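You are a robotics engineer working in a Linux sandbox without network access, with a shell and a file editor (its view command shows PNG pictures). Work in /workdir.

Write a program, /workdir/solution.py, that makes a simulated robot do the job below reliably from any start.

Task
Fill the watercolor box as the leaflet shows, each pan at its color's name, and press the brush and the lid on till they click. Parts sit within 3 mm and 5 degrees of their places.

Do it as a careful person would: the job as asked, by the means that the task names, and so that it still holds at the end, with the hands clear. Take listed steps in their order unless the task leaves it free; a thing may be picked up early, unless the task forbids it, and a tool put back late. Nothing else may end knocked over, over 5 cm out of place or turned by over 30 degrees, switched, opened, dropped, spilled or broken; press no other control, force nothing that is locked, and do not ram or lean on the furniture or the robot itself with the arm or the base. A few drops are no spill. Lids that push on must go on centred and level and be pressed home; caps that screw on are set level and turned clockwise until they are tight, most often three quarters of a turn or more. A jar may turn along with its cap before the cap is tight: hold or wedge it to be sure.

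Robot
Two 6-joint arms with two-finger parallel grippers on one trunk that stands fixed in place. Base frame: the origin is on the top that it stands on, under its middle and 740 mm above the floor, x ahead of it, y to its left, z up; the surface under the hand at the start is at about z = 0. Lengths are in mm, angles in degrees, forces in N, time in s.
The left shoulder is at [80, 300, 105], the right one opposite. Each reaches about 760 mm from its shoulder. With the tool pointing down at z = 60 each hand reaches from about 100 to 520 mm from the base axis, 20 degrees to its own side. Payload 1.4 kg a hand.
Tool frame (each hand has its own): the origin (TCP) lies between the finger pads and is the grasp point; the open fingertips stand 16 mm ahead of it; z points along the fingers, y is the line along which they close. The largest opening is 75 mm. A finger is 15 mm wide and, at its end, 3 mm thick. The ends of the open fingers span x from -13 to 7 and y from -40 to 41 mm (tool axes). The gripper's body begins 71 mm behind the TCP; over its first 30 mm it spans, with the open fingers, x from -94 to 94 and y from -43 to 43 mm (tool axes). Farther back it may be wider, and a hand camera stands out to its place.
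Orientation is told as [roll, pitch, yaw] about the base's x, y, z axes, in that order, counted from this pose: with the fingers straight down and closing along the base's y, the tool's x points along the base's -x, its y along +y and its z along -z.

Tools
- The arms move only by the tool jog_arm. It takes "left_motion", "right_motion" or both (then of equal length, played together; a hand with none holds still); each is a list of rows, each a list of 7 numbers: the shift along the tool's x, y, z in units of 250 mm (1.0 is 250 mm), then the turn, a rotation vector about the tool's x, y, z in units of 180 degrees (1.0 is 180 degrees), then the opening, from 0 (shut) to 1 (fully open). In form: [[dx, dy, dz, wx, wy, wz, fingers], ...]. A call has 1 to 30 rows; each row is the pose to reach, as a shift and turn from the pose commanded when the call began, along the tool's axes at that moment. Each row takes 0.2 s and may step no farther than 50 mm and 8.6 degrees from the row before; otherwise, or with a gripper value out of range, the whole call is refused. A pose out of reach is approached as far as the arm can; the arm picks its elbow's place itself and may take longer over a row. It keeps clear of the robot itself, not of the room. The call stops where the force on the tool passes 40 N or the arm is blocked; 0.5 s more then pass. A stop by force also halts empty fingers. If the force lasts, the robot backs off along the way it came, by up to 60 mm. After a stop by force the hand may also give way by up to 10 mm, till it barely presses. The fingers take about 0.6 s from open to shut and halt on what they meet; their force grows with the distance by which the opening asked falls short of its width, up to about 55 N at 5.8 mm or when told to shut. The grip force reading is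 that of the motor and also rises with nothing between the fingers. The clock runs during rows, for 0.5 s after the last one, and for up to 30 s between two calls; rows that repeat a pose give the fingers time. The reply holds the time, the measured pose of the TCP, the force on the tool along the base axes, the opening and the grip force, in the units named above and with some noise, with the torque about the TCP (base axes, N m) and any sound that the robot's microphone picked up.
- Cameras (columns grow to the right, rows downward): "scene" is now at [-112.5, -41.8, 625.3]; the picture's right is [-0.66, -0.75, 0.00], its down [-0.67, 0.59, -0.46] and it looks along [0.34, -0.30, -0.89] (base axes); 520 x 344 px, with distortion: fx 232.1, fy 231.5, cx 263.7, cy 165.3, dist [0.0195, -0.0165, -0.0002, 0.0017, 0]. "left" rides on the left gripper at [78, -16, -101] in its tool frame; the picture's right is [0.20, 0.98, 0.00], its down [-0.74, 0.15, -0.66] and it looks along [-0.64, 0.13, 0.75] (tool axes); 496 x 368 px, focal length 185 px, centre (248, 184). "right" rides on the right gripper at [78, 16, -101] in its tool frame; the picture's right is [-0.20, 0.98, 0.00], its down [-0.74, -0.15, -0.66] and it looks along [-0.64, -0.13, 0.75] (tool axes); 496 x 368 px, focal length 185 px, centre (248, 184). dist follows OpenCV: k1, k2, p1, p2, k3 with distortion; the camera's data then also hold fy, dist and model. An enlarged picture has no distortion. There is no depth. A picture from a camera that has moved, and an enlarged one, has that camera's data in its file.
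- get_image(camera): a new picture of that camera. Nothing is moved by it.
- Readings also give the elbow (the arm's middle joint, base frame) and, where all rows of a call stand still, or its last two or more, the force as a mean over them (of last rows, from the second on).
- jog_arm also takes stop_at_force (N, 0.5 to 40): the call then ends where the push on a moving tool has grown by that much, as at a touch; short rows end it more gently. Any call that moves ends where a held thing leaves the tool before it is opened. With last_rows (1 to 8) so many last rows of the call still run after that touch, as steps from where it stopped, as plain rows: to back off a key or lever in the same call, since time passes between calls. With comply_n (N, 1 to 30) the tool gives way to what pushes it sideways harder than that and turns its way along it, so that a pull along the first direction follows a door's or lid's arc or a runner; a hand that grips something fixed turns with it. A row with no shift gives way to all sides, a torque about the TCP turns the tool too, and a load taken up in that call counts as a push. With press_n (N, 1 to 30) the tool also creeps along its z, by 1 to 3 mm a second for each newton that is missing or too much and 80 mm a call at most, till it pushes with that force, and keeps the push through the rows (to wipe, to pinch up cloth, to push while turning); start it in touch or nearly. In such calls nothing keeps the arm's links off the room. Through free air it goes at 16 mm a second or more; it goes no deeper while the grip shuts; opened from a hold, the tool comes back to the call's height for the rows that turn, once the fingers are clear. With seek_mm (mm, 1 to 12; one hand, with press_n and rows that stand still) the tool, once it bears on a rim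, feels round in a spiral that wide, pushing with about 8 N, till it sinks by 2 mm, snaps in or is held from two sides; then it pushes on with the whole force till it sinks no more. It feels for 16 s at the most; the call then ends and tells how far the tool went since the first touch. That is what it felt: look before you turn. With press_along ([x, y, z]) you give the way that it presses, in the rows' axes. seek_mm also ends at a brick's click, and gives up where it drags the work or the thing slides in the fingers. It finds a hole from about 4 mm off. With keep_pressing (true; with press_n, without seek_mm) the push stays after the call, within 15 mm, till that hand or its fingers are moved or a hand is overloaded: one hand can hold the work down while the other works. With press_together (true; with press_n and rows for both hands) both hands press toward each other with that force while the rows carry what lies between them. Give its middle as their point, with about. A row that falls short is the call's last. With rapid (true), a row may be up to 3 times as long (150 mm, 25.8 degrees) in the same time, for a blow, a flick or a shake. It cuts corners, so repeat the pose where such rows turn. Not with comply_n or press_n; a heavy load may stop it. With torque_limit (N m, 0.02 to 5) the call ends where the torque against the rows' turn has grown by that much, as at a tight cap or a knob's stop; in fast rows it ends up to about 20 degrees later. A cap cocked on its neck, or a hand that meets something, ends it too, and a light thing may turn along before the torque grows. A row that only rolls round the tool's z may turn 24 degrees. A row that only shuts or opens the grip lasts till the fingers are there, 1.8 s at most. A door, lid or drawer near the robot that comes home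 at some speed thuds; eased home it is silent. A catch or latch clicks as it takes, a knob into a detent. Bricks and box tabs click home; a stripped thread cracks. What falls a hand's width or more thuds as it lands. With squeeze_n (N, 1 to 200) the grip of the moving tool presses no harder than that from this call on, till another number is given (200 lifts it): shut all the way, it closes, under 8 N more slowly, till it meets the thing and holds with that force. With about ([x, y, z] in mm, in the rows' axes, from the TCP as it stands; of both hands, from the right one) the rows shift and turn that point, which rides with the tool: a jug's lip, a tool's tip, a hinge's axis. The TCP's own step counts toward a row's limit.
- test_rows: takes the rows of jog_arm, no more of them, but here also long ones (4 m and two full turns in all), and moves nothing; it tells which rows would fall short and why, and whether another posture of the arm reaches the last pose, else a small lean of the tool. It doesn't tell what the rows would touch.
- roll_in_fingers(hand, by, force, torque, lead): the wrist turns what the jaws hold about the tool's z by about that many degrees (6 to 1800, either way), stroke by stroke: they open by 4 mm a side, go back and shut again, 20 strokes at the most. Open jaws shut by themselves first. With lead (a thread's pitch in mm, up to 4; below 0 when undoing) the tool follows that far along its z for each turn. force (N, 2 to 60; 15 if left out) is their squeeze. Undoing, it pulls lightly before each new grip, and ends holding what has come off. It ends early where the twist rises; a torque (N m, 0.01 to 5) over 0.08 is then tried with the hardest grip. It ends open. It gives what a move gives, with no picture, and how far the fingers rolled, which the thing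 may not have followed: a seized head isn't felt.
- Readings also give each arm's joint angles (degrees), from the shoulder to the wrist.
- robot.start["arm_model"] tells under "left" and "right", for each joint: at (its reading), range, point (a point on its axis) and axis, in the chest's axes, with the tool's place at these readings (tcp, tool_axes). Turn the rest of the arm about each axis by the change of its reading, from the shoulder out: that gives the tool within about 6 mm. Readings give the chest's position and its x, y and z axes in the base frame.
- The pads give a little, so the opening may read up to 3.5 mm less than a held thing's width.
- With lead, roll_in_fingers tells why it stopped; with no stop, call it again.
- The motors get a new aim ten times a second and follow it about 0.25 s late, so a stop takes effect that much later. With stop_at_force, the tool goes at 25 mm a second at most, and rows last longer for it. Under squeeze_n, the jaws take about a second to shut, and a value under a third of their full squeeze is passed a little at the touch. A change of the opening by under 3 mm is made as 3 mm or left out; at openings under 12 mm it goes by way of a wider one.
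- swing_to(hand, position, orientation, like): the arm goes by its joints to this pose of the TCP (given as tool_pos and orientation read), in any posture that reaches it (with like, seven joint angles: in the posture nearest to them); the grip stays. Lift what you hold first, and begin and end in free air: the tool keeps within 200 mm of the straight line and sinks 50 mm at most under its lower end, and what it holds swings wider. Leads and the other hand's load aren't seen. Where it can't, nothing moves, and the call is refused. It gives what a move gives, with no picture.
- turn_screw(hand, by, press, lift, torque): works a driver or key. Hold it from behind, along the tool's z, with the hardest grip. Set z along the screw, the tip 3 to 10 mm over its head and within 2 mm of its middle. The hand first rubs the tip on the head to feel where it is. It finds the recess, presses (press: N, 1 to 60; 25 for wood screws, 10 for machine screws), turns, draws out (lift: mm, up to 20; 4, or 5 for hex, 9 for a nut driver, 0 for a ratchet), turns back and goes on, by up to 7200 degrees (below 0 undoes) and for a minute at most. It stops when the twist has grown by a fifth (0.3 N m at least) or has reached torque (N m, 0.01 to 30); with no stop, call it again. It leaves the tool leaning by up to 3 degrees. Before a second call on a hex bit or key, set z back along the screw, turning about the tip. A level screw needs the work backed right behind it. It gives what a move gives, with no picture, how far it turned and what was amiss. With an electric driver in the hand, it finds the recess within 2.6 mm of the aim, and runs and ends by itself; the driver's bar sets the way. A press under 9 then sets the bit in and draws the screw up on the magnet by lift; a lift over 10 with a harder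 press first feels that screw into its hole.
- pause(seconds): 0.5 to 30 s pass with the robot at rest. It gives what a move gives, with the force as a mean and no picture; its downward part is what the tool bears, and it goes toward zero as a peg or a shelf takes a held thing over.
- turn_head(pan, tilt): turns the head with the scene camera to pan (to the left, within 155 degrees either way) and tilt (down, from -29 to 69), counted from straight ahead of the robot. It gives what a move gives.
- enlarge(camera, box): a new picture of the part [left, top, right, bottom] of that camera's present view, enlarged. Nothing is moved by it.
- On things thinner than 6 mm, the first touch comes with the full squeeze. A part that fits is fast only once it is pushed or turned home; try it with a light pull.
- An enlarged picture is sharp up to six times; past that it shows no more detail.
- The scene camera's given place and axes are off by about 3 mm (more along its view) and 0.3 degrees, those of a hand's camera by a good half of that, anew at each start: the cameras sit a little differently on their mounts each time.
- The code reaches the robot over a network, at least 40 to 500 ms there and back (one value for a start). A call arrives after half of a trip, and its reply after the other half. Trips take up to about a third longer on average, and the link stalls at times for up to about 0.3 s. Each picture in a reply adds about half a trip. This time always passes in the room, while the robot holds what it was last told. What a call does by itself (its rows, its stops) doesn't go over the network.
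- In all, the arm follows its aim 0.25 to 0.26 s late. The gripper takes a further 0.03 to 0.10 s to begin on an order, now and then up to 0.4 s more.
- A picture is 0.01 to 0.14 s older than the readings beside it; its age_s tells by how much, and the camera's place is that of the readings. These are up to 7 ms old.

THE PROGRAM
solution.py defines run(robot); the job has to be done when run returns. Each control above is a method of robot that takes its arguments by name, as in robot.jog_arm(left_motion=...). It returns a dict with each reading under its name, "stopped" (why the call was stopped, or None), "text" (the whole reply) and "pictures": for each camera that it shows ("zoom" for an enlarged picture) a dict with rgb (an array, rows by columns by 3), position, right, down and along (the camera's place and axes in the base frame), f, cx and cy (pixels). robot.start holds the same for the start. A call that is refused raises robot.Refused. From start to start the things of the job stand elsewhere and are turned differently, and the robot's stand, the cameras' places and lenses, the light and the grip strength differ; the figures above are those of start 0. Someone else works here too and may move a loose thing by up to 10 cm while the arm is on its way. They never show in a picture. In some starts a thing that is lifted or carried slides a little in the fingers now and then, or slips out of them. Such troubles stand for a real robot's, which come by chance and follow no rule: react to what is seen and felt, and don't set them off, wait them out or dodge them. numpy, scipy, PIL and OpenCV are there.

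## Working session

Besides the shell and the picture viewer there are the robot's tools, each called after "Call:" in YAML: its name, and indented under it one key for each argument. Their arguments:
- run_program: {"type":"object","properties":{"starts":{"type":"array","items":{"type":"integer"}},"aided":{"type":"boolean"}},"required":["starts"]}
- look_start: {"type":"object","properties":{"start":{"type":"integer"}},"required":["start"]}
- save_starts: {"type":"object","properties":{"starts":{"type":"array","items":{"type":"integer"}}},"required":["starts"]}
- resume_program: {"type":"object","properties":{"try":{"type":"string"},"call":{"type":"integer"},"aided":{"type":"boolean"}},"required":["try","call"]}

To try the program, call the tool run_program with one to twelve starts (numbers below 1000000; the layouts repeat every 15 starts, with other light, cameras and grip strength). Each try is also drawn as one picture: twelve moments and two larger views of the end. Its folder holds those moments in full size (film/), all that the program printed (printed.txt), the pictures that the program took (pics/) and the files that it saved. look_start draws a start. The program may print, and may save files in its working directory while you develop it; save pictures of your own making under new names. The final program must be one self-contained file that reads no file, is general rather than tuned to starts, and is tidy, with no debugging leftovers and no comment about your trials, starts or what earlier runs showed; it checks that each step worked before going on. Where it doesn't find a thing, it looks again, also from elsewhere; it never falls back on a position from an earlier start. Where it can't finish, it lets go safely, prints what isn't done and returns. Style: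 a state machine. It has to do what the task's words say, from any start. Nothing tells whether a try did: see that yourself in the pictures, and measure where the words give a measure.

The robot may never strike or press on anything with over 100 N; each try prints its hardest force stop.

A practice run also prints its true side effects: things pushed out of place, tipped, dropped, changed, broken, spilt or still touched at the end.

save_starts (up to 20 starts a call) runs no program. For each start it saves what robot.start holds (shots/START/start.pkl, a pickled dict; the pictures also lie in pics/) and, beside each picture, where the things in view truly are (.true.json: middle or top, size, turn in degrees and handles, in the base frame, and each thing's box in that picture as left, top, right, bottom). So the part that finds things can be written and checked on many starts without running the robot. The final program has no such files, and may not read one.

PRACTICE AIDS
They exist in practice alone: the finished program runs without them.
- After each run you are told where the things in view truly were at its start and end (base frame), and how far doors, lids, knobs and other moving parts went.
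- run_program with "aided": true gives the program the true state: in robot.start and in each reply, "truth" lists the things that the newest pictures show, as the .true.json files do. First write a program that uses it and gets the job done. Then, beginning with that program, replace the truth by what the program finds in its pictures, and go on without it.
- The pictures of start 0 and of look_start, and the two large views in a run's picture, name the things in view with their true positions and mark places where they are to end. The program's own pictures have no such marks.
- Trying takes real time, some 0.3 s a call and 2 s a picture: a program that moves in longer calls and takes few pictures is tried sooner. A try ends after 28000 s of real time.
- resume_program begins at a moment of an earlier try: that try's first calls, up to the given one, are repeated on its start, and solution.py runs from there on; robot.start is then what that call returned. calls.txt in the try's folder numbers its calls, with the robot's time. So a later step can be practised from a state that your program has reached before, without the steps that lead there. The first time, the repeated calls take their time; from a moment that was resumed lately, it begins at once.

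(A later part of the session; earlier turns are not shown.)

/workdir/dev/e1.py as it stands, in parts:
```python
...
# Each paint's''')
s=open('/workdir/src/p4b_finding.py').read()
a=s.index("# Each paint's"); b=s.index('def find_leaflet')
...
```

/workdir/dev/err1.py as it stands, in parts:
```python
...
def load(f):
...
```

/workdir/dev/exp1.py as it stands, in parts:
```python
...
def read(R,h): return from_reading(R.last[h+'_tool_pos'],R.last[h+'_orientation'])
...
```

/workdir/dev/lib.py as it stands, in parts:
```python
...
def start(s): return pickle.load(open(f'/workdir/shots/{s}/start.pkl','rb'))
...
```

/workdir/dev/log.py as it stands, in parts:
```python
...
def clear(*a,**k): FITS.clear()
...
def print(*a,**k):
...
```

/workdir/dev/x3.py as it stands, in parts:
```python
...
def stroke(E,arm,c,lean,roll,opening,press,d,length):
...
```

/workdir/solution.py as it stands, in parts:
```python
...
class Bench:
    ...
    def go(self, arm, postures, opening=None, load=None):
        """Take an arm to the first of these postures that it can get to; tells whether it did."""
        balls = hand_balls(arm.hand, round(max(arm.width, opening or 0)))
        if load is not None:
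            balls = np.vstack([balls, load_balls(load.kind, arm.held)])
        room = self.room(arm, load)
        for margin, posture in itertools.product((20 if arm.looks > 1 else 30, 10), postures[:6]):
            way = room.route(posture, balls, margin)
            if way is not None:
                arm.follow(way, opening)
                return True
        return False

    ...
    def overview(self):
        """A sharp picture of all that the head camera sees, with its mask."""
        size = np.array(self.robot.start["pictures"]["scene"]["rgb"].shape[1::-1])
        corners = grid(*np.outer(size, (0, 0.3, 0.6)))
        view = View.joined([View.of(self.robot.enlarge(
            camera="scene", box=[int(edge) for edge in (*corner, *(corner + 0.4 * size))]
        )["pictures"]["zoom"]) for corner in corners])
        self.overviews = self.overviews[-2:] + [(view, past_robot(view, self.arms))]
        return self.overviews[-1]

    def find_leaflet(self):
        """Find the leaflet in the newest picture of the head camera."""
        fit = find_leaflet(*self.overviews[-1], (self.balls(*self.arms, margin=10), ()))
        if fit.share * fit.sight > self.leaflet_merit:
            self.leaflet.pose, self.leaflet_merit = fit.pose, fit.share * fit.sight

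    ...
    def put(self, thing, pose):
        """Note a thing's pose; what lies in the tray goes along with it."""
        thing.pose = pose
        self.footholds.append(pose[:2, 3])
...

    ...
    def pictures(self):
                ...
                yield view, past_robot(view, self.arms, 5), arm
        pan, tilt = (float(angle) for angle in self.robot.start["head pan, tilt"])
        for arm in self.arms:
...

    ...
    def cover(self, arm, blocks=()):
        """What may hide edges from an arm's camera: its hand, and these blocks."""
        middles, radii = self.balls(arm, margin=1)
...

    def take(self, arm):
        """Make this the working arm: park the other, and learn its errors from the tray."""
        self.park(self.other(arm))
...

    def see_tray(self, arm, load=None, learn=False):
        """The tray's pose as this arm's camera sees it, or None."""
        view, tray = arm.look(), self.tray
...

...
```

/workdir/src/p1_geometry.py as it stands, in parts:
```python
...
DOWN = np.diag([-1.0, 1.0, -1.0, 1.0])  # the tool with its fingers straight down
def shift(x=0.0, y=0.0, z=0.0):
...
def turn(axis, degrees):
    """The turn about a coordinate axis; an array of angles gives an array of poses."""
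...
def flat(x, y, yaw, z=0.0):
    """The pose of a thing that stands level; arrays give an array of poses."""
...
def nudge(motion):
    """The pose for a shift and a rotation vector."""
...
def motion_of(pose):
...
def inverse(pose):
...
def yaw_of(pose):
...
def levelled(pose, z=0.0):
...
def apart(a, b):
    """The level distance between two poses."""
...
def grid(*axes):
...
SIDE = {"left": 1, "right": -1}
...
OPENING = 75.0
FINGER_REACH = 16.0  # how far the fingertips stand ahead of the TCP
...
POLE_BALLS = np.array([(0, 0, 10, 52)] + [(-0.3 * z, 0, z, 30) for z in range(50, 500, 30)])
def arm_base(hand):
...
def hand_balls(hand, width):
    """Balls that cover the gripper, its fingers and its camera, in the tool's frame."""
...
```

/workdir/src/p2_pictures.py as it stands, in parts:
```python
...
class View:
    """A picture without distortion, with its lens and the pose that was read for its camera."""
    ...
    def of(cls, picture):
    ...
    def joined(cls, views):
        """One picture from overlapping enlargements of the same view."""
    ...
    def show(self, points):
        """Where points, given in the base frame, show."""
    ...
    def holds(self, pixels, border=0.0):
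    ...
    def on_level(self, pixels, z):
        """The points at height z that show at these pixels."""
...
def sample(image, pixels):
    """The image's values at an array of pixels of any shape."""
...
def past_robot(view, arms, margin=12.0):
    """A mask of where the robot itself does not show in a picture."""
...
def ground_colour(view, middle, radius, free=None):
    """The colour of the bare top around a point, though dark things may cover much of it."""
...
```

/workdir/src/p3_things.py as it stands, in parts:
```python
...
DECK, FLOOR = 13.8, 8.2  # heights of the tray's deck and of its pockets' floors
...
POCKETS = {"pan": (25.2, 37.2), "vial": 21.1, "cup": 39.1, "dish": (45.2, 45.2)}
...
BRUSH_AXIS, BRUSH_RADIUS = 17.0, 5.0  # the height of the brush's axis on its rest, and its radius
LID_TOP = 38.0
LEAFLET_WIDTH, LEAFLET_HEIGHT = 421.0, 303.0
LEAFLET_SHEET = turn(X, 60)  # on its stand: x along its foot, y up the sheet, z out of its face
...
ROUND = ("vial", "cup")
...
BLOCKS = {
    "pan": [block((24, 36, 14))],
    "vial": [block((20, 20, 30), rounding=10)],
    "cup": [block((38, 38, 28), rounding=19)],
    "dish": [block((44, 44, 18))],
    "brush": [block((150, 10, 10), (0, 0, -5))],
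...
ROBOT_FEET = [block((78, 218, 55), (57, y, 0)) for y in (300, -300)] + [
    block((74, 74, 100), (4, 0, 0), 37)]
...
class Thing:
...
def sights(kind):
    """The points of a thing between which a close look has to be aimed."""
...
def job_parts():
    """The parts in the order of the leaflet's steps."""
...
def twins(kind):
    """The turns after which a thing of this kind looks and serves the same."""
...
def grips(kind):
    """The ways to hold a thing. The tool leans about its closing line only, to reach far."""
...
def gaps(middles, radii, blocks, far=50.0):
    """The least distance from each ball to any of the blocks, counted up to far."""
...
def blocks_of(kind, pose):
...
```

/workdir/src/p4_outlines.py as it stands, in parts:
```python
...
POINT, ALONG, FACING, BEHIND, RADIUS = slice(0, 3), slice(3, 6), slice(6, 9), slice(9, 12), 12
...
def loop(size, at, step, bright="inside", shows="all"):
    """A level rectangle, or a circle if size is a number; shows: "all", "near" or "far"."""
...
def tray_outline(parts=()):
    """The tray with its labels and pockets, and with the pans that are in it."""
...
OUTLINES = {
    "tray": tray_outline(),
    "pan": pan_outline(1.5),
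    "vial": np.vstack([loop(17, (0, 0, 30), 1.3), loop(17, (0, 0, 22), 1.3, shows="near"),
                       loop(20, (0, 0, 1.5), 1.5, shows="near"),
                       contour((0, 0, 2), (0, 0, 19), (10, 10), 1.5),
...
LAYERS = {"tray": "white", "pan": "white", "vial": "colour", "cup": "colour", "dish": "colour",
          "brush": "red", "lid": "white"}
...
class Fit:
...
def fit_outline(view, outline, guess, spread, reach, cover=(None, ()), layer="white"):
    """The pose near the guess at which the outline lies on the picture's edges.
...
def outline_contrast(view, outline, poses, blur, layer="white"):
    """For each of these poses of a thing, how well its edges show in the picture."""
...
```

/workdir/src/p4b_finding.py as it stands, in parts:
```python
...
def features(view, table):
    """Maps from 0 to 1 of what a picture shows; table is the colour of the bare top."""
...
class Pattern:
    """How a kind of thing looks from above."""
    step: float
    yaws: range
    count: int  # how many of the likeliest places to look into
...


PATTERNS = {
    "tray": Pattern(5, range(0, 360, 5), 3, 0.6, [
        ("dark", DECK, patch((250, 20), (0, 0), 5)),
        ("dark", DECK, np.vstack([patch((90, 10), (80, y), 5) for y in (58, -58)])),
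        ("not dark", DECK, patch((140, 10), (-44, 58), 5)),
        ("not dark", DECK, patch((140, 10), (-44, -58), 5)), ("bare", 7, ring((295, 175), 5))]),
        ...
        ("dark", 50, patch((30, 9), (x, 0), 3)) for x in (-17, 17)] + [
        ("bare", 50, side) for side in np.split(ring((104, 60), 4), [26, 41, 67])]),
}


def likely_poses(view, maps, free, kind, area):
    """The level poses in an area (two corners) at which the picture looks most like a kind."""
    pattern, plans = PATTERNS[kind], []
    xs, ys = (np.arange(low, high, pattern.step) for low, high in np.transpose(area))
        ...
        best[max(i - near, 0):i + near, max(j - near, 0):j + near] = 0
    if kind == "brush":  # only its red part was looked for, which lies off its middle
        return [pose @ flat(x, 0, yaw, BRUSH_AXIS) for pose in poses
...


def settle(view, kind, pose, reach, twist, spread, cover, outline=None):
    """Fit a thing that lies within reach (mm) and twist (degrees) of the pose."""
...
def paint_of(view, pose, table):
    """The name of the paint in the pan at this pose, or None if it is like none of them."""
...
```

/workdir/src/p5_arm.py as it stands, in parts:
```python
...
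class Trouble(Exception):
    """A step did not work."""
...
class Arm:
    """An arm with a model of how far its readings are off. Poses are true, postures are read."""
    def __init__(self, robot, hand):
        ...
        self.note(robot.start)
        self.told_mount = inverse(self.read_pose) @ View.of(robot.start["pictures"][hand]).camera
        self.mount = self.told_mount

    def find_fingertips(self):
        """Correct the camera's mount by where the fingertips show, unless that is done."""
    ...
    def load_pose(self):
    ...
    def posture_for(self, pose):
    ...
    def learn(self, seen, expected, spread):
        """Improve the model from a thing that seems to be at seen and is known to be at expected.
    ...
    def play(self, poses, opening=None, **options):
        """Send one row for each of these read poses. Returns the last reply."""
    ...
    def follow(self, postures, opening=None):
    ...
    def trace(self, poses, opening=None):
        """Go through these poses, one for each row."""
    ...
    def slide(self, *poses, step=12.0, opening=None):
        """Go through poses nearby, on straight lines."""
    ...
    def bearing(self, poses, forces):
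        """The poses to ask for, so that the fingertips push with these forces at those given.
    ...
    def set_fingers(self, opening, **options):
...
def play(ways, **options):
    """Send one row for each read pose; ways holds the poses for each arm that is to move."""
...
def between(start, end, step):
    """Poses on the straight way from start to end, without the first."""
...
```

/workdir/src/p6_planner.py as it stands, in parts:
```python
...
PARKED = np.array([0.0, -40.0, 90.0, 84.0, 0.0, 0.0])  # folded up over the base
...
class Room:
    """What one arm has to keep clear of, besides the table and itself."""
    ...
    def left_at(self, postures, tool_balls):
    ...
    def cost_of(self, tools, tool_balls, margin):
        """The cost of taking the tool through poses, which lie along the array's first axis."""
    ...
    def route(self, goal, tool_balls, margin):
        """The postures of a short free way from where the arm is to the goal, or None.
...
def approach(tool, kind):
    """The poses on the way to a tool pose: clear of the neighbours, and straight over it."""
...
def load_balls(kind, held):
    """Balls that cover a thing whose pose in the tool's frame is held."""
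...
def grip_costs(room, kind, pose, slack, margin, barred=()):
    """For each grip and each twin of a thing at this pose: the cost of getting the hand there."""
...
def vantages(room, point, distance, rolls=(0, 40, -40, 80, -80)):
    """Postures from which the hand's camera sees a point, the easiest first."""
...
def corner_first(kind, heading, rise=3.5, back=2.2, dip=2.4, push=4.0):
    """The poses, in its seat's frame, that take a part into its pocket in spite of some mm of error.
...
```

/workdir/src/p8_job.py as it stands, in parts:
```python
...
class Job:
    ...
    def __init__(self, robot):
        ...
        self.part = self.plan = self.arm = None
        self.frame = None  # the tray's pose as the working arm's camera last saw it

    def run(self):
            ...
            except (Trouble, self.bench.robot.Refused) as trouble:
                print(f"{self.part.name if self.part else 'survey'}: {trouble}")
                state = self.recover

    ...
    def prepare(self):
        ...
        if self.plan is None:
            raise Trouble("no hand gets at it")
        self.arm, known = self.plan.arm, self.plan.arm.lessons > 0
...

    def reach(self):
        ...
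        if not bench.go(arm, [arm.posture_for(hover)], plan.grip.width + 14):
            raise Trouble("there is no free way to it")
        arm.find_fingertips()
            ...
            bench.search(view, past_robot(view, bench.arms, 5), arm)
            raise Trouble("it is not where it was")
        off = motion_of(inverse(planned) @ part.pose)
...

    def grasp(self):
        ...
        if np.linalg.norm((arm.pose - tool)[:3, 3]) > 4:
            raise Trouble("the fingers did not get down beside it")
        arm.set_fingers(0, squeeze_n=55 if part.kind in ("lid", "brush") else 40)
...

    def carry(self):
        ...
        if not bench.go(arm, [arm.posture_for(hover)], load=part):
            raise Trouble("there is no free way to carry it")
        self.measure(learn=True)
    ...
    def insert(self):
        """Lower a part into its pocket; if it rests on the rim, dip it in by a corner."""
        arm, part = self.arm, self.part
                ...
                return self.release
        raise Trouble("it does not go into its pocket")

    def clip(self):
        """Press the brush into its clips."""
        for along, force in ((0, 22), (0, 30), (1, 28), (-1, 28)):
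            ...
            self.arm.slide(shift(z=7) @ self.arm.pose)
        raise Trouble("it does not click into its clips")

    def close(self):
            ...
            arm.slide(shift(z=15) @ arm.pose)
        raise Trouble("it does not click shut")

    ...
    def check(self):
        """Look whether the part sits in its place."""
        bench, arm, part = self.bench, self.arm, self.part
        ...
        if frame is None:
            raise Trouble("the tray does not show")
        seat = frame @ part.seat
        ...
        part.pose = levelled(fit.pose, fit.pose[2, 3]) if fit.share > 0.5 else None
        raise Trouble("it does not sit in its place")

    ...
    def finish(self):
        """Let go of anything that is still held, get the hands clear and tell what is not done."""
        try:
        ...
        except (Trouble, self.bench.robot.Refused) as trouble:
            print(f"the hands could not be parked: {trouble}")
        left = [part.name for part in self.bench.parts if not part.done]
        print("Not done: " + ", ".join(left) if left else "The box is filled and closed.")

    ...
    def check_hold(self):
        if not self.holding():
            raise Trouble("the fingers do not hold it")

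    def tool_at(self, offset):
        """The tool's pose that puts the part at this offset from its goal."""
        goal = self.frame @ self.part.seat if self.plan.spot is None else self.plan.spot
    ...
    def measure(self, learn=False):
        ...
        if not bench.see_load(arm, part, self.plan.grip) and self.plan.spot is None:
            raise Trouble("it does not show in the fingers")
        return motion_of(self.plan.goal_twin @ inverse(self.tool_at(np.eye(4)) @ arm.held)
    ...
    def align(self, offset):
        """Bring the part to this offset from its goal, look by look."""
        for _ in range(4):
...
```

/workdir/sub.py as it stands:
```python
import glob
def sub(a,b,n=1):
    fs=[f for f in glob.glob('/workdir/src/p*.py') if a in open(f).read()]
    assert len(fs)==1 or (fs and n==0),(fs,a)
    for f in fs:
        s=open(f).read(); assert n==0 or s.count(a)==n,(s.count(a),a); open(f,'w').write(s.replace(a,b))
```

```bash
cd /workdir; cat > src/p7_bench.py <<'EOF'
# ---------------------------------------------------------------------------------------------
# The bench: what is known of the things on it, and the ways to look at them
# ---------------------------------------------------------------------------------------------

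AREA = ((-60, -900), (920, 900))  # the corners of the part of the table that is searched
ZOOMS = {"brush": 1.5, "lid": 2.0}  # for a close look; smaller parts take more

# Doubts in a pose: of a thing that is taken to stand level; the same, as seen from an arm whose
# errors are not quite known; of a thing that was just gripped, and that was seen in the grip.
LEVEL = (3, 3, 0.3, 0.3, 0.3, 3)
LOOSE = (5, 5, 3, 1, 1, 3)
GRIPPED = np.array([3, 0.4, 2.5, 0.6, 4, 0.6])
HELD = np.array([1, 0.4, 0.8, 0.4, 1.5, 0.4])


def best_of(fits):
    return max(fits, key=lambda fit: fit.share)


class Bench:
    def __init__(self, robot):
        self.robot = robot
        self.arms = [Arm(robot, hand) for hand in SIDE]
        self.tray, self.leaflet, self.rest = (Thing(k, k) for k in ("tray", "leaflet", "rest"))
        self.parts = job_parts()
        self.leaflet_merit = -1.0  # how well the leaflet showed when its pose was taken
        self.tray_is_rough = False  # it was found anew, and not yet measured from close by
        self.overviews = []  # the head camera's latest pictures, each with its mask
        self.footholds = [pose[:2, 3] for pose in (np.eye(4), *map(arm_base, SIDE))]

    def blocks(self, *skip):
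        return [block for thing in (self.tray, self.leaflet, self.rest, *self.parts)
                if thing.pose is not None and thing not in skip
                for block in blocks_of(thing.kind, thing.pose)]

    def other(self, arm):
        return self.arms[1 - self.arms.index(arm)]

    def room(self, arm, *skip, other=None):
        """The room that an arm has; other is the posture of the second arm, if not its present."""
        middles, radii = self.other(arm).balls(other)
        return Room(arm, self.blocks(*skip),
                    (np.vstack([middles, POLE_BALLS[:, :3]]), np.r_[radii, POLE_BALLS[:, 3]]))

    def put(self, thing, pose):
        """Note a thing's pose; what lies in the tray goes along with it."""
        thing.pose, thing.lost = pose, False
        self.footholds.append(pose[:2, 3])
        if thing.kind == "brush" and pose[2, 3] == BRUSH_AXIS:
            self.rest.pose = levelled(pose) @ shift(-3)
        for part in self.parts:
            if thing is self.tray and part.done:
                part.pose = pose @ part.seat

    # Moving through free air

    def go(self, arm, postures, opening=None):
        """Take an arm to the first of these postures that it can get to; tells whether it did."""
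        balls = hand_balls(arm.hand, round(max(arm.width, opening or 0)))
        if arm.load is not None:
            balls = np.vstack([balls, load_balls(arm.load.kind, arm.held)])
        room = self.room(arm, arm.load)
        for margin, posture in itertools.product((20 if arm.looks > 1 else 30, 10), postures[:6]):
            way = room.route(posture, balls, margin)
            if way is not None:
                arm.follow(way, opening)
                return True
        return False

    def park(self, *arms, swing=0.0):
        for arm in arms:
            posture = np.r_[swing * SIDE[arm.hand], PARKED[1:]]
            if abs(arm.joints - posture).max() > 8:
                self.go(arm, [posture])

    def take(self, arm):
        """Make this the working arm: park the other, and learn its errors from the tray."""
        self.park(self.other(arm))
        for rolls in ((0, 30, -30), (70, 50, 30), (-70, -50, -30))[arm.lessons:]:
            arm.find_fingertips()
            if self.go(arm, vantages(self.room(arm), self.tray.middle, 110, rolls), OPENING):
                self.see_tray(arm, learn=True)
            arm.lessons += 1

    def visit(self, point):
        """Bring a hand's camera over a point; gives that arm, or None if neither gets there."""
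        for arm in self.arms[::1 if point[1] > 0 else -1]:
            if vantages(self.room(arm, other=PARKED), point, 150):
                self.take(arm)
                if self.go(arm, vantages(self.room(arm), point, 150), OPENING):
                    return arm
        return None

    # Searching

    def overview(self):
        """A sharp picture of all that the head camera sees, with its mask."""
        size = np.array(self.robot.start["pictures"]["scene"]["rgb"].shape[1::-1])
        boxes = [[int(edge) for edge in (*corner, *(corner + 0.4 * size))]
                 for corner in grid(*np.outer(size, (0, 0.3, 0.6)))]
        view = View.joined([View.of(self.robot.enlarge(camera="scene", box=box)["pictures"]["zoom"])
                            for box in boxes])
        self.overviews = self.overviews[-2:] + [(view, past_robot(view, self.arms))]
        return self.overviews[-1]

    def find_leaflet(self):
        """Find the leaflet in the newest picture of the head camera."""
        fit = find_leaflet(*self.overviews[-1], (self.balls(*self.arms, margin=10), ()))
        if fit.share * fit.sight > self.leaflet_merit:
            self.leaflet.pose, self.leaflet_merit = fit.pose, fit.share * fit.sight

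    def without_leaflet(self, view, free):
        corners = np.vstack([carry(LEAFLET_SHEET, grid((-210, 210), (0, LEAFLET_HEIGHT), (0,))),
                             grid((-210, 210), (190,), (0,))])
        edges = [a + (b - a) * share for a, b in itertools.combinations(corners, 2)
                 for share in np.linspace(0, 1, 12)]
        seen = carry(inverse(view.camera) @ self.leaflet.pose, edges)
        seen, free = seen[seen[:, 2] > 20], free.copy()
        if len(seen) > 2:
            cv2.fillConvexPoly(free, cv2.convexHull(view.pixels(seen).astype(np.int32)), 0)
        return free

    def search(self, view, free, arm=None):
        """Note where a picture, of the head camera or of this arm's, shows things that are lost."""
        middle, area, spread = (300, 0), AREA, LEVEL
        cover = self.balls(*self.arms, margin=5), ()
        if arm is not None:
            middle = view.on_level(view.show(carry(arm.pose, (0, 0, 100))), 0)[:2]
            area, spread, cover = middle + np.array([[-190], [190]]), LOOSE, self.cover(arm)
        table = ground_colour(view, middle, 240, free)
        maps, free = features(view, table), self.without_leaflet(view, free)
        things = [self.tray, *self.parts]
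        for pattern in PATTERNS:
            kind = pattern.kind
            lost = {thing.name: thing for thing in things if thing.kind == kind and thing.lost}
            if not lost or kind == "tray" and arm is not None:
                continue
            reach, twist = 4 if kind == "pan" else 12, 0.7 * pattern.yaws.step * (kind not in ROUND)
            fits = [settle(view, kind, pose, reach, twist, spread, cover, self.outline(kind))
                    for pose in likely_poses(view, maps, free, pattern, area)]
            for fit in sorted(fits, key=lambda found: -found.share):
                name = paint_of(view, fit.pose, table) if kind == "pan" else kind
                pose = levelled(fit.pose, BRUSH_AXIS * (kind == "brush"))
                known = [blocks_of(t.kind, t.pose)[0] for t in things if not t.lost]
                if (fit.share > pattern.share and fit.sight > 0.5 and name in lost
                        and (kind == "tray" or gaps(pose[:3, 3] + (0, 0, 10), 0, known) > 5)
                        and all(apart(pose, miss) > 15 for miss in lost[name].missed)):
                    self.tray_is_rough |= kind == "tray" and self.tray.pose is not None
                    self.put(lost.pop(name), pose)
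        view.layers.clear()

    def find(self, *things):
        """Look from more and more places until these things are found; tells whether they are."""
        for picture in self.pictures():
            self.search(*picture)
            if not any(thing.lost for thing in things):
                return True
        return False

    def pictures(self):
        """Pictures with their masks: past the arms, with the hands' cameras, then to the sides."""
        for swing in (0, 60):
            self.park(*self.arms, swing=swing)
            yield self.overview()
        self.park(*self.arms)
        for spot in () if self.tray.lost else self.blind_spots():
            arm = self.visit(spot)
            if arm is not None:
                yield self.hand_picture(arm)
        self.park(*self.arms)
        pan, tilt = (float(angle) for angle in self.robot.start["head pan, tilt"])
        for aside in (35, -35):
            self.robot.turn_head(pan=pan + aside, tilt=tilt)
            picture = self.overview()
            self.robot.turn_head(pan=pan, tilt=tilt)
            yield picture

    def hand_picture(self, arm):
        view = arm.look()
        return view, past_robot(view, self.arms, 5), arm

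    def blind_spots(self):
        """Where lost parts last were, and places near the things that the head camera can't see."""
        spots = grid(np.arange(40, 720, 20), np.arange(-760, 761, 20), (12,))
        for view, free in self.overviews:
            pixels = view.show(spots)
            seen = sample(self.without_leaflet(view, free), pixels) * view.holds(pixels)
            spots = spots[seen == 0]
        spots = spots[cdist(spots[:, :2], self.footholds[:3]).min(1) > 75]
        spots = spots[gaps(spots, 0, blocks_of("leaflet", self.leaflet.pose)) > 15]
        chosen = [part.middle for part in self.parts if part.lost and part.pose is not None]
        while len(spots) and len(chosen) < 8:
            chosen.append(spots[cdist(spots[:, :2], self.footholds[3:]).min(1).argmin()])
            spots = spots[np.linalg.norm(spots - chosen[-1], axis=1) > 130]
        return chosen

    # Places on the table

    def table_spots(self):
        """Places that surely lie on the table: between those at which something stood."""
        spots = grid(np.arange(60, 800, 20), np.arange(-560, 561, 20), (0,))
        planes = ConvexHull(self.footholds).equations
        return spots[(spots[:, :2] @ planes[:, :2].T + planes[:, 2]).max(1) < 0]

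    def bare_spots(self, radius):
        """Places round which the table is bare."""
        spots = self.table_spots()
        spots = spots[gaps(spots + (0, 0, 2), radius, self.blocks() + ROBOT_FEET) > 0]
        view, free = self.overviews[-1]
        bare = features(view, ground_colour(view, (300, 0), 240, free))["bare"] * free
        view.layers.clear()
        disc = np.vstack([loop(size * radius, (0, 0, 0), 4)[:, POINT] for size in (0.4, 1, 1.6, 2)])
        return spots[sample(bare, view.show(spots[:, None] + disc)).mean(1) > 0.9]

    def slides(self, thing):
        """The poses to which the tray or the lid can slide on a straight line, nearest first."""
        ways = self.table_spots() - thing.pose[:3, 3] * (1, 1, 0)
        ways = ways[np.argsort(np.linalg.norm(ways, axis=1))]
        rim = carry(thing.pose, loop(2 * BLOCKS[thing.kind][0][1][:2], (0, 0, 2), 15)[:, POINT])
        along = [part for part in self.parts if part.done]
        blocks = self.blocks(thing, *along) + ROBOT_FEET
        margin = min(20, gaps(rim, 0, blocks).min() - 3)
        for share in np.linspace(1, 0.1, 10):
            ways = ways[gaps(rim + share * ways[:, None], 0, blocks).min(1) > margin]
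        return [shift(*way) @ thing.pose for way in ways]

    # Looking from close by

    def outline(self, kind):
        return tray_outline(self.parts) if kind == "tray" else OUTLINES[kind]

    def balls(self, *arms, margin=0.0):
        balls = np.vstack([np.c_[arm.balls()] for arm in arms])
        return balls[:, :3], balls[:, 3] + margin

    def cover(self, arm, blocks=()):
        """What may hide edges from an arm's camera: its hand, and these blocks."""
        middles, radii = self.balls(arm, margin=1)
        return (middles[20:], radii[20:]), blocks

    def see_tray(self, arm, learn=False):
        """The tray's pose as this arm's camera sees it, or None."""
        view, tray, blocks = arm.look(), self.tray, []
        if arm.load is not None:
            blocks += blocks_of(arm.load.kind, arm.load_pose)[arm.load.kind == "lid":]
        for part in self.parts:
            if part.done and part.kind == "pan":
                blocks += [(part.pose @ shift(z=5.5), np.array([11, 17, 5.5]), 0)]
            elif part.done:
                blocks += blocks_of(part.kind, part.pose)[part.kind == "lid":]
        cover, outline = self.cover(arm, blocks), self.outline("tray")
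        fit = fit_outline(view, outline, tray.pose, (4, 4, 2, 0.7, 0.7, 1), 4, cover)
        if fit.share < 0.7 or arm.looks < 3:
            wide = settle(view, "tray", tray.pose, 40, 8, (20, 20, 10, 3, 3, 5), cover, outline)
            fit = best_of([wide, fit])
        off = apart(fit.pose, tray.pose)
        if fit.share < (0.4 if off < 3 else 0.5) or fit.sight < 0.08:
            return None
        if not learn:
            return fit.pose
        moved = arm.looks >= 3 and (self.tray_is_rough or off > 10)
        doubt = 60 if moved else 1.5
        seen = arm.learn(fit.pose, tray.pose, (doubt, doubt, 0.6, 0.2, 0.2, doubt / 4))
        if moved:
            self.put(tray, levelled(seen))
            self.tray_is_rough = False
        return seen

    def see(self, arm, thing, reach=12.0):
        """Measure a thing that lies under the hand; tells whether it is there."""
        kind, known = thing.kind, thing.pose
        if kind == "tray":
            return self.see_tray(arm, learn=True) is not None
        view = arm.look(carry(known, sights(kind)), ZOOMS.get(kind, 2 if reach > 20 else 3))
        guesses, spread = [known], LOOSE
        if kind == "brush":  # it may lie on its rest or on the table, and point either way
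            guesses = [levelled(known, z) @ way for z in {known[2, 3], BRUSH_AXIS, BRUSH_RADIUS}
                       for way in (np.eye(4), flat(-39, 0, 180))]
            spread = (5, 5, 0.5, 1, 0.5, 3)
        fit = best_of(settle(view, kind, guess, reach, 5 * (kind not in ROUND), spread,
                             self.cover(arm)) for guess in guesses)
        seen, on_table = fit.pose, kind != "brush" and known[2, 3] < 4
        if fit.share < 0.6 or fit.sight < 0.3:
            return False
        if kind == "pan" and on_table and thing.name != paint_of(
                view, seen, ground_colour(view, thing.middle, 50)):
            return False
        if on_table:
            doubt = 4 if arm.looks < 3 or apart(seen, known) < 10 else 100
            seen = arm.learn(seen, levelled(known), np.hypot(
                2 * fit.spread, (doubt, doubt, 0.7, 1.5, 1.5, 100 if kind in ROUND else doubt)))
        height = min((guess[2, 3] for guess in guesses), key=lambda z: abs(z - seen[2, 3]))
        height += (seen[2, 3] - height) * {"pan": 1, "brush": 0}.get(kind, 0.5)
        self.put(thing, flat(*seen[:2, 3], yaw_of(known if kind in ROUND else seen), height))
        return True

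    def see_load(self, arm, plan):
        """Measure how the part lies in the fingers; tells whether it was seen there."""
        kind, grip, first = arm.load.kind, plan.grip, plan.hold is None
        layer, outline, cover = LAYERS[kind], OUTLINES[kind], self.cover(arm)
        view = arm.look(carry(arm.load_pose, sights(kind)), ZOOMS.get(kind, 3.5))
        order = [1, 0, 2, 4, 3, 5] if grip.crosswise else list(range(6))
        hold = Fit(arm.held, 0.9, 1, GRIPPED) if first else plan.hold
        fit = fit_outline(view, outline, arm.pose @ hold.pose, hold.spread[order], 3, cover, layer)
        if fit.share < hold.share - 0.1:  # it may have slid
            slips = grid(np.arange(-14, 14.1, 1.5), (0,), np.arange(-12, 5, 1.5), (0,),
                         np.arange(-24, 25, 4), (0,))[:, order]
            pivot = shift(*carry(grip.tool, (0, 0, 10)))
            poses = (arm.pose @ inverse(grip.tool) @ pivot
                     @ np.array([nudge(slip) for slip in slips]) @ inverse(pivot))
            contrasts = outline_contrast(view, outline[::1 + len(outline) // 100], poses, 3, layer)
            slid = best_of(fit_outline(view, outline, pose, GRIPPED[order], 2, cover, layer)
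                           for pose in poses[np.argsort(-contrasts)[:3]])
            if slid.share > fit.share + 0.13:
                fit, first = slid, True
        if fit.share < 0.55:
            return False
        arm.held = inverse(arm.pose) @ fit.pose
        if first:
            plan.hold = Fit(arm.held, min(fit.share, 0.9), fit.sight, HELD)
        return True

    def see_seated(self, arm, part):
        """The fit of a part that was let go of in its seat, as an offset from that."""
        part.done = True
        frame = self.see_tray(arm)
        part.done = False
        if frame is None:
            self.tray.lost = True
            raise Trouble("the tray does not show")
        kind, seat, outline = part.kind, frame @ part.seat, OUTLINES[part.kind]
        if kind in POCKETS:
            outline = outline[outline[:, 2] > (12 if kind == "pan" else DECK - FLOOR)]
        view = arm.look(carry(seat, sights(kind)), ZOOMS.get(kind, 3))
        fit = best_of(fit_outline(view, outline, seat @ shift(z=z), (2, 2, 2, 3, 3, 2), 2.5,
                                  self.cover(arm), LAYERS[kind]) for z in (0, 5))
        fit.pose = inverse(seat) @ fit.pose
        return fit
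EOF
cat > src/p8_plans.py <<'EOF'
# ---------------------------------------------------------------------------------------------
# Plans
# ---------------------------------------------------------------------------------------------

BETWEEN_ARMS = shift(230)  # a place that both hands reach with ease


@dataclass
class Plan:
    """How a thing is taken, and where to: to its seat, or to a spot on the table."""
    cost: float
    arm: Arm
    grip: Grip
    twin: np.ndarray  # the turn of the thing that the grip refers to
    goal_twin: np.ndarray  # the same at the goal
    spot: np.ndarray = None
    hold: Fit = None  # how the thing was first seen to lie in the fingers


def best_plan(arm, kind, taking, leaving, spot=None):
    """The plan with the least cost, from the costs of all grips at both ends."""
    options, turns = grips(kind), twins(kind)
    costs = taking.min(1) + leaving.min(1) + [grip.cost for grip in options]
    i = costs.argmin()
    return Plan(costs[i], arm, options[i], turns[taking[i].argmin()], turns[leaving[i].argmin()],
                spot)


def cheapest(plans):
    return min((plan for plan in plans if plan.cost < np.inf),
               key=lambda plan: plan.cost, default=None)


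def resting_places(bench, part, arms):
    """Poses on the bare table for a part, first those that these arms reach with most ease."""
    spots = bench.bare_spots(np.hypot(*BLOCKS[part.kind][0][1][:2]) + 18)
    effort = sum(abs(np.hypot(*(spots - arm_base(arm.hand)[:3, 3])[:, :2].T) - 300) for arm in arms)
    chosen = []
    for spot in spots[np.argsort(effort)]:
        if len(chosen) < 6 and all(np.linalg.norm(spot - other) > 50 for other in chosen):
            chosen.append(spot)
    return [flat(*spot[:2], yaw, BRUSH_RADIUS * (part.kind == "brush")) for spot in chosen
            for yaw in ((0,) if part.kind in ROUND else (0, 60, 120))]


def plan_to_seat(bench, part, working):
    """A plan that seats the part; else one that sets it down where another grip can; or None."""
    kind, rooms = part.kind, {arm: bench.room(arm, part, other=PARKED) for arm in bench.arms}
    taking = {arm: grip_costs(room, kind, part.pose, 12, 1, part.barred) + 3 * (arm is not working)
              for arm, room in rooms.items()}
    seating = {arm: grip_costs(room, kind, bench.tray.pose @ part.seat, 4, 0.3)
               for arm, room in rooms.items()}
    plans = [best_plan(arm, kind, taking[arm], seating[arm]) for arm in bench.arms]
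    pairs = [(taking[a].min() + seating[b].min() + 3 * (a is not b), a, b)
             for a, b in itertools.product(bench.arms, repeat=2)]
    least, first, second = min(pairs, key=lambda pair: pair[0])
    if min(plan.cost for plan in plans) > 14 and least < np.inf and part.moves < 4:
        for spot in resting_places(bench, part, (first, second)):
            there = {arm: grip_costs(rooms[arm], kind, spot, 12, 3) for arm in {first, second}}
            plans.append(best_plan(first, kind, taking[first], there[first], spot))
            onward = best_plan(second, kind, there[second], seating[second]).cost
            plans[-1].cost += 4 + onward * (1 if onward < 12 else np.inf)
    return cheapest(plans)


def plan_to_draw_in(bench, working):
    """A plan that slides the tray toward the robot, out of the lid's way; or None."""
    tray, plans = bench.tray, []
    spots = sorted(bench.slides(tray), key=lambda spot: apart(spot, BETWEEN_ARMS))[:40:4]
    for arm in bench.arms:
        room = bench.room(arm, tray, other=PARKED)
        taking = grip_costs(room, "tray", tray.pose, 12, 1, tray.barred) + (arm is not working)
        for spot in spots:
            sliding = np.max([grip_costs(room, "tray", pose, 12, 1)
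                              for pose in between(tray.pose, spot, 100)], 0)
            plans.append(best_plan(arm, "tray", taking, sliding, spot))
            plans[-1].cost += apart(spot, BETWEEN_ARMS) / 20
    return cheapest(plans)


@dataclass
class Touch:
    """How a hand's shut fingertips push on the lid."""
    cost: float
    arm: Arm
    tool: np.ndarray
    push: np.ndarray  # a unit vector

    @property
    def hover(self):
        return shift(*(0, 0, 25) - 12 * self.push) @ self.tool


def best_touches(bench, arm, lid, points, push, way):
    """For each of these points on the lid, the best touch that can follow it along a way."""
    if push[2] < 0:  # on its top, the fingers have to stand steep to get a hold
        options = grid((0,), (0, 15, 25, 33, 40), (90, -90))
    else:
        options = grid((0, 15, -15, 30, -30), (30, 45, 55, 62), (0, 90, -90))
    asides, leans, rolls = options.T
    x, y, z = points.T[..., None]
    base = arm_base(arm.hand)
    tools = (flat(x, y, np.degrees(np.arctan2(y - base[1, 3], x - base[0, 3])) + asides, z)
             @ turn(Y, -leans) @ turn(Z, rolls) @ DOWN @ shift(z=-FINGER_REACH))
    balls, hover = hand_balls(arm.hand, 0), Touch(0, arm, tools, push).hover
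    coming = bench.room(arm, other=PARKED).cost_of(
        np.array([hover, shift(*-12 * push) @ tools]), balls, 0)
    pulling = bench.room(arm, lid, other=PARKED).cost_of(
        np.array([shift(*way * share) @ tools for share in (0, 0.5, 1)]), balls, 4)
    costs = coming / 2 + pulling + (leans / 25) ** 2 * -push[2]
    return [Touch(row.min(), arm, poses[row.argmin()], push) for row, poses in zip(costs, tools)]


def strokes(bench, lid, way):
    """The ways to pull the lid along, each with its cost: one hand on top, or two at its walls."""
    half = BLOCKS["lid"][0][1]
    spots = grid(np.linspace(-112, 112, 15), np.linspace(-52, 52, 7), (LID_TOP,))
    spots = spots[(abs(spots[:, :2]) > (60, 30)).any(1)]
    points, insets = carry(lid.pose, spots), (half[:2] - abs(spots[:, :2])).min(1)
    levers = abs(np.cross(points - lid.pose[:3, 3], way)[:, 2]) / np.linalg.norm(way)
    for arm in bench.arms:
        touches = best_touches(bench, arm, lid, points, np.array([0, 0, -1]), way)
        for touch, lever, inset in zip(touches, levers, insets):
            yield touch.cost + lever / 40 + max(30 - inset, 0) / 5, [touch]
    for across, along in ((X, Y), (Y, X)):
        leftward = lid.pose[:3, across] * np.sign(lid.pose[1, across])
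        shifts = np.linspace(25 - half[along], half[along] - 25, 7)
        middles = lid.pose[:3, 3] + np.outer(shifts, lid.pose[:3, along]) + (0, 0, 17)
        sides = [best_touches(bench, arm, lid, middles + leftward * half[across] * SIDE[arm.hand],
                              -leftward * SIDE[arm.hand], way) for arm in bench.arms]
        for pair in zip(*sides):
            if pair[0].cost + pair[1].cost < np.inf:
                left, right = (touch.arm.balls(touch.arm.posture_for(touch.tool)) for touch in pair)
                if (cdist(left[0], right[0]) - left[1][:, None] - right[1]).min() > 40:
                    yield (pair[0].cost + pair[1].cost) / 2, list(pair)


def plan_to_drag(bench, lid):
    """The touches and the way of a stroke that brings the lid nearer to a hand; or None."""
    rooms = [bench.room(arm, lid, other=PARKED) for arm in bench.arms]
    ease = np.array([[grip.cost] for grip in grips("lid")])
    goals = (pose for pose in bench.slides(lid)
             if any((grip_costs(room, "lid", pose, 12, 5) + ease).min() < 3.5 for room in rooms))
    for goal in itertools.islice(goals, 0, 40, 8):
        whole = (goal - lid.pose)[:3, 3]
        for length in (300, 130, 60):
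            way = whole * min(1.1, length / max(np.linalg.norm(whole), 1))
            cost, touches = min((stroke for stroke in strokes(bench, lid, way)
                                 if length < 200 or len(stroke[1]) == 2),
                                key=lambda stroke: stroke[0], default=(np.inf, None))
            if cost < np.inf:
                return touches, way
    return None
EOF
rm src/p8_job.py
cat > src/p9_job.py <<'EOF'
# ---------------------------------------------------------------------------------------------
# The job
# ---------------------------------------------------------------------------------------------

class Job:
    """The state machine. Each state is a method that returns the next one, or None at the end."""

    TRIES = 8  # troubles with one part before it is given up
    STEPS = 450  # states before the whole job is given up

    def __init__(self, robot):
        self.bench = Bench(robot)
        self.part = self.plan = self.arm = None  # what is being worked on, how and by which arm
        self.frame = None  # the tray's pose as the working arm's camera last saw it

    def run(self):
        state = self.survey
        for _ in range(self.STEPS):
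            try:
                state = state()
            except (Trouble, self.bench.robot.Refused) as trouble:
                print(f"{self.part.name if self.part else 'survey'}: {trouble}")
                state = self.recover
            if state is None:
                break
        self.finish()

    # States: finding and planning

    def survey(self):
        bench = self.bench
        picture = bench.overview()
        bench.find_leaflet()
        bench.search(*picture)
        for arm in bench.arms:
            arm.find_fingertips()
        bench.park(*bench.arms)
        picture = bench.overview()
        bench.find_leaflet()
        for thing in (bench.tray, *bench.parts):  # this picture is the better one
            thing.lost = True
        bench.search(*picture)
        if any(thing.lost for thing in (bench.tray, *bench.parts)):
            bench.find(bench.tray, *bench.parts)
        return self.choose

    def choose(self):
        left = [part for part in self.bench.parts if not part.done]
        self.part = next((part for part in left if part.tries < self.TRIES), None)
        if self.part is None or self.part.kind == "lid" and len(left) > 1:
            return None
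        return self.find if self.part.lost or self.bench.tray.lost else self.prepare

    def find(self):
        if not self.bench.find(self.bench.tray, self.part):
            self.part.missed.clear()
            self.part.tries += 2
            raise Trouble("it, or the tray, is nowhere to be seen")
        return self.prepare

    def prepare(self):
        bench, part = self.bench, self.part
        self.plan = (plan_to_draw_in(bench, self.arm) if part is bench.tray
                     else plan_to_seat(bench, part, self.arm))
        if self.plan is not None:
            self.arm, known = self.plan.arm, self.plan.arm.lessons > 0
            bench.take(self.arm)
            return self.reach if known else self.prepare
        if part.kind != "lid":
            raise Trouble("no hand gets at it")
        if apart(bench.tray.pose, BETWEEN_ARMS) > 120 and bench.tray.tries + bench.tray.moves < 3:
            self.part = bench.tray
            return self.prepare
        return self.drag

    # States: taking a thing

    def reach(self):
        """Bring the open hand over the thing and measure where that lies."""
        bench, arm, part, plan = self.bench, self.arm, self.part, self.plan
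        planned = part.pose
        tool = planned @ plan.twin @ plan.grip.tool
        if not bench.go(arm, [arm.posture_for(approach(tool, part.kind)[0])], plan.grip.width + 14):
            part.barred.append((arm.hand, tool))
            raise Trouble("there is no free way to it")
        arm.find_fingertips()
        self.check_place(arm)
        off = motion_of(inverse(planned) @ part.pose)
        return self.grasp if np.linalg.norm(off[:3]) < 7 and abs(off[5]) < 10 else self.prepare

    def grasp(self):
        arm, part, plan = self.arm, self.part, self.plan
        tool = part.pose @ plan.twin @ plan.grip.tool
        arm.slide(approach(tool, part.kind)[1], tool, step=7)
        if np.linalg.norm((arm.pose - tool)[:3, 3]) > 1.5:
            arm.slide(tool)
        if np.linalg.norm((arm.pose - tool)[:3, 3]) > 4:
            part.barred.append((arm.hand, tool))
            raise Trouble("the fingers did not get down beside it")
        arm.set_fingers(0, squeeze_n=40 if part.kind in POCKETS else 55)
        arm.load, arm.held = part, inverse(plan.grip.tool)
        self.check_hold()
        if part.kind == "tray":
            return self.draw_in
        self.bench.see_load(arm, plan)
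        arm.slide(*approach(arm.pose, part.kind)[::-1])
        self.check_hold()
        return self.carry

    def carry(self):
        bench, arm, part = self.bench, self.arm, self.part
        self.frame = bench.tray.pose
        if not bench.go(arm, [arm.posture_for(approach(self.tool_at(np.eye(4)), part.kind)[0])]):
            raise Trouble("there is no free way to carry it")
        self.measure(learn=True)
        arm.slide(approach(self.tool_at(np.eye(4)), part.kind)[1])
        if self.plan.spot is not None:
            return self.set_down
        return {"brush": self.clip, "lid": self.close}.get(part.kind, self.insert)

    def set_down(self):
        self.arm.slide(self.tool_at(shift(z=-1.5)), step=6)
        self.let_go()
        self.part.moves += 1
        self.bench.put(self.part, self.plan.spot)
        self.bench.see(self.arm, self.part)
        return self.choose

    # States: seating a part

    def insert(self):
        """Lower a part into its pocket; if it rests on the rim, dip it in by a corner."""
        arm, part = self.arm, self.part
        way = np.array([shift(z=z) for z in np.linspace(DECK - FLOOR + 2.5, -2, 5)])
        for attempt in range(5):
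            if attempt:
                arm.slide(shift(z=7) @ arm.pose)
                ways = [corner_first(part.kind, heading) for heading in (45, 135, 225, 315)]
                room, balls = self.bench.room(arm, part), hand_balls(arm.hand, round(arm.width + 1))
                ways.sort(key=lambda way: -room.left_at(
                    arm.posture_for(self.tool_at(way[::3])), balls).min())
                way = ways[(attempt - 1) % 2]
            self.align(way[0])
            arm.trace(self.tool_at(way))
            if self.measure()[2] < 2.5:
                return self.release
        raise Trouble("it does not go into its pocket")

    def clip(self):
        """Press the brush into its clips."""
        for along, force in ((0, 22), (0, 30), (1, 28), (-1, 28)):
            self.align(shift(along, 0, 14))
            self.press(shift(along, 0, 6), shift(along), force)
            clicked, height = self.arm.clicked, self.measure()[2]
            if clicked or height < 1.5:
                return self.release
            self.arm.slide(shift(z=7) @ self.arm.pose)
        raise Trouble("it does not click into its clips")

    def close(self):
        """Set the lid on the tray and press it home."""
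        arm = self.arm
        for attempt in range(4):
            self.align(shift(z=22))
            self.align(shift(z=10))
            self.press(shift(z=2), np.eye(4), 24)
            if not arm.clicked:
                arm.play([arm.read_pose] * 3, press_n=20, seek_mm=4 + attempt,
                         press_along=(-arm.pose[2, :3]).tolist())
            if arm.clicked:
                return self.release
            arm.slide(shift(z=15) @ arm.pose)
        raise Trouble("it does not click shut")

    def release(self):
        self.let_go()
        self.part.pose = self.bench.tray.pose @ self.part.seat
        return self.check

    def check(self):
        """Look whether the part sits in its place."""
        part = self.part
        fit = self.bench.see_seated(self.arm, part)
        off = abs(motion_of(fit.pose))
        tilt = off[4] if part.kind == "brush" else off[3:5].max()
        if fit.share > 0.5 and off[:3].max() < 2.7 and tilt < 4.5:
            part.done = True
            return self.choose
        pose = part.pose @ fit.pose
        part.pose, part.lost = levelled(pose, pose[2, 3]), fit.share <= 0.5
        raise Trouble("it does not sit in its place")

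    # States: getting at a lid that lies too far off

    def draw_in(self):
        """Slide the tray, which is held by an end stop, toward the robot."""
        arm, tray = self.arm, self.bench.tray
        tray.moves, tray.lost = tray.moves + 1, True
        arm.slide(shift(*(self.plan.spot - tray.pose)[:3, 3]) @ arm.pose, step=8)
        self.bench.put(tray, levelled(arm.load_pose))
        self.let_go()
        self.bench.tray_is_rough = True
        self.check_place(arm)
        return self.choose

    def drag(self):
        """Pull the lid nearer with the shut fingertips."""
        bench, lid = self.bench, self.part
        for arm in bench.arms:
            bench.take(arm)
        self.arm = bench.visit(lid.middle)
        if self.arm is not None:
            self.check_place(self.arm)
        touches, way = plan_to_drag(bench, lid) or (None, None)
        if touches is None or lid.moves > 12:
            raise Trouble("no hand gets at it")
        bench.park(*bench.arms)
        for touch in touches:
            if not bench.go(touch.arm, [touch.arm.posture_for(touch.hover)], 0):
                raise Trouble("there is no free way to it")
        lid.moves, lid.lost = lid.moves + 1, True
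        lid.missed.clear()
        play({touch.arm: touch.rows(way) for touch in touches})
        lid.pose = shift(*way) @ lid.pose
        self.back_off()
        return self.choose

    # States: troubles

    def recover(self):
        """Get the hands free. What is still held is taken elsewhere."""
        arm, part = self.arm, self.part
        if part is None:
            return None
        part.tries += 1
        if part.tries > 2 * self.TRIES:
            return None
        if arm is not None and arm.load is not None:
            if self.holding() and part.kind != "tray":
                return self.reroute
            part.lost, arm.load = True, None
            arm.set_fingers(arm.width + 8)
        self.back_off()
        return self.choose

    def reroute(self):
        """Choose a new goal for the held part: its seat if the tray was moved, else the table."""
        bench, arm, part = self.bench, self.arm, self.part
        self.back_off()
        spots = [None] if bench.tray.lost and bench.find(bench.tray) else []
        room, balls = bench.room(arm, part), hand_balls(arm.hand, round(arm.width + 6))
        for spot in spots + resting_places(bench, part, [arm]):
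            goal = bench.tray.pose @ part.seat if spot is None else spot
            tools = goal @ twins(part.kind) @ inverse(arm.held)
            costs = room.cost_of(np.array([tools, *approach(tools, part.kind)]), balls, 0.3)
            if costs.min() < np.inf:
                self.plan.spot, self.plan.goal_twin = spot, twins(part.kind)[costs.argmin()]
                return self.carry
        return None

    def finish(self):
        """Let go of anything that is still held, get the hands clear and tell what is not done."""
        arm = self.arm
        try:
            if arm is not None and arm.load is not None:
                down = shift(z=-arm.load_pose[2, 3]) @ arm.read_pose
                arm.play(between(arm.read_pose, down, 5), stop_at_force=15)
                self.let_go()
            self.bench.park(*self.bench.arms)
        except (Trouble, self.bench.robot.Refused) as trouble:
            print(f"the hands could not be parked: {trouble}")
        left = [part.name for part in self.bench.parts if not part.done]
        print("Not done: " + ", ".join(left) if left else "The box is filled and closed.")

    # What the states share

    def holding(self):
        return abs(self.arm.width + 1 - self.plan.grip.width) < 4

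    def check_hold(self):
        if not self.holding():
            raise Trouble("the fingers do not hold it")

    def check_place(self, arm):
        """Measure the thing from where the hand is; if it is gone, look around for it."""
        bench, part = self.bench, self.part
        if not (bench.see(arm, part) or bench.see(arm, part, 35)):
            part.lost = True
            if part is not bench.tray:
                part.missed.append(part.pose)
                bench.search(*bench.hand_picture(arm))
            raise Trouble("it is not where it was")

    def tool_at(self, offset):
        """The tool's pose that puts the part at this offset from its goal."""
        goal = self.frame @ self.part.seat if self.plan.spot is None else self.plan.spot
        return goal @ offset @ self.plan.goal_twin @ inverse(self.arm.held)

    def measure(self, learn=False, load=True):
        """Look at the tray and at the held part; gives the part's offset from its goal."""
        bench, arm, seating = self.bench, self.arm, self.plan.spot is None
        self.check_hold()
        if seating:
            self.frame = bench.see_tray(arm, learn)
            if self.frame is None:
                bench.tray.lost = True
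                raise Trouble("the tray does not show")
        if load and not bench.see_load(arm, self.plan) and seating and self.part.kind == "pan":
            raise Trouble("it does not show in the fingers")
        twin = self.plan.goal_twin
        return motion_of(twin @ inverse(self.tool_at(np.eye(4)) @ arm.held)
                         @ arm.load_pose @ inverse(twin))

    def align(self, offset):
        """Bring the part to this offset from its goal, look by look."""
        for look in range(4):
            self.arm.slide(self.tool_at(offset))
            off = self.measure(load=look == 0) - motion_of(offset)
            if abs(off[:2]).max() < 0.35 and abs(off[2]) < 1 and abs(off[5]) < 0.45:
                break

    def press(self, start, end, force):
        """Lower the part to one offset from its goal, push it on toward another and ease off."""
        arm, first, last = self.arm, self.tool_at(start), self.tool_at(end)
        lowering = between(arm.pose, first, 2.5)
        shares = np.r_[np.linspace(0, 1, 9)[1:], 1, 1, 0.6, 0.3, 0]
        pushing = [first @ nudge(motion_of(inverse(first) @ last) * share)
                   for share in np.maximum.accumulate(shares)]
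        forces = np.outer(np.r_[np.zeros(len(lowering)), shares], (0, 0, -force))
        arm.play(arm.bearing(lowering + pushing, forces))

    def let_go(self):
        arm, tight = self.arm, self.plan.spot is None and self.part.kind != "lid"
        arm.set_fingers(arm.width + (5 if tight else 12))
        arm.load = None
        arm.slide(*approach(arm.pose, self.part.kind)[::-1])

    def back_off(self):
        """Lift each hand that is down among the things."""
        for arm in self.bench.arms:
            low = 75 - (arm.pose if arm.load is None else arm.load_pose @ shift(z=20))[2, 3]
            if low > 0:
                up = shift(z=min(low, 25)) @ arm.read_pose
                arm.play(between(arm.read_pose, up, 10) + between(up, up @ shift(z=-20), 10))


def run(robot):
    Job(robot).run()
EOF
cat sub.py
python3 - <<'EOF'
import sys; sys.path.insert(0,'/workdir')
from sub import sub
sub('''        return shift(*(0, 0, 25) - 12 * self.push) @ self.tool
''','''        return shift(*(0, 0, 25) - 12 * self.push) @ self.tool

    def rows(self, way):
        """The read poses for coming down, building up the push, pulling and easing off."""
        force = 12 * self.push + 3.5 * way / np.linalg.norm(way) if self.push[2] else 7 * self.push
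        count = int(np.linalg.norm(way) / 7) + 1
        pushes = np.r_[0, 0, 0, np.linspace(0, 1, 7), np.ones(count + 1), 0.75, 0.5, 0.25, 0, 0, 0]
        backs = np.r_[12, 12, 6, np.zeros(count + 12), 6, 12]
        lifts = np.r_[12, np.zeros(len(pushes) - 1)]
        shares = np.clip((np.arange(len(pushes)) - 9) / count, 0, 1)
        poses = [shift(*way * share - back * self.push + (0, 0, lift)) @ self.tool
                 for share, back, lift in zip(shares, backs, lifts)]
        return self.arm.bearing(poses, np.outer(pushes, force))
''')
sub('''    """How a kind of thing looks from above."""
    step: float''','''    """How a kind of thing looks from above."""
    kind: str
    step: float''')
import re
s=open('/workdir/src/p4b_finding.py').read()
s=s.replace('PATTERNS = {','PATTERNS = [')
s=re.sub(r'    "(\w+)": Pattern\(',lambda m:'    Pattern("%s", '%m.group(1).replace('paint','pan'),s)
s=s.replace('''[26, 41, 67])]),
}''','''[26, 41, 67])]),
]''')
s=s.replace('''def likely_poses(view, maps, free, kind, area):
    """The level poses in an area (two corners) at which the picture looks most like a kind."""
    pattern, plans = PATTERNS[kind], []''','''def likely_poses(view, maps, free, pattern, area):
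    """The level poses in an area (two corners) at which the picture looks most like a pattern."""
    plans = []''')
s=s.replace('''    if kind == "brush":  # only its red''','''    if pattern.kind == "brush":  # only its red''')
open('/workdir/src/p4b_finding.py','w').write(s)
EOF
grep -n "Pattern(" src/p4b_finding.py
```

```text
import glob
def sub(a,b,n=1):
    fs=[f for f in glob.glob('/workdir/src/p*.py') if a in open(f).read()]
    assert len(fs)==1 or (fs and n==0),(fs,a)
    for f in fs:
        s=open(f).read(); assert n==0 or s.count(a)==n,(s.count(a),a); open(f,'w').write(s.replace(a,b))
44:    Pattern("tray", 5, range(0, 360, 5), 3, 0.6, [
49:    Pattern("pan", 1.5, range(0, 180, 10), 16, 0.48, [
52:    Pattern("pan", 2.5, range(0, 180, 12), 12, 0.45, [
54:    Pattern("vial", 2, range(1), 6, 0.55, [
56:    Pattern("dish", 2, range(0, 90, 10), 4, 0.7, [
59:    Pattern("brush", 2.5, range(0, 180, 4), 4, 0.55, [
62:    Pattern("cup", 1.5, range(1), 14, 0.4, [
65:    Pattern("lid", 3, range(0, 180, 6), 5, 0.65, [
```

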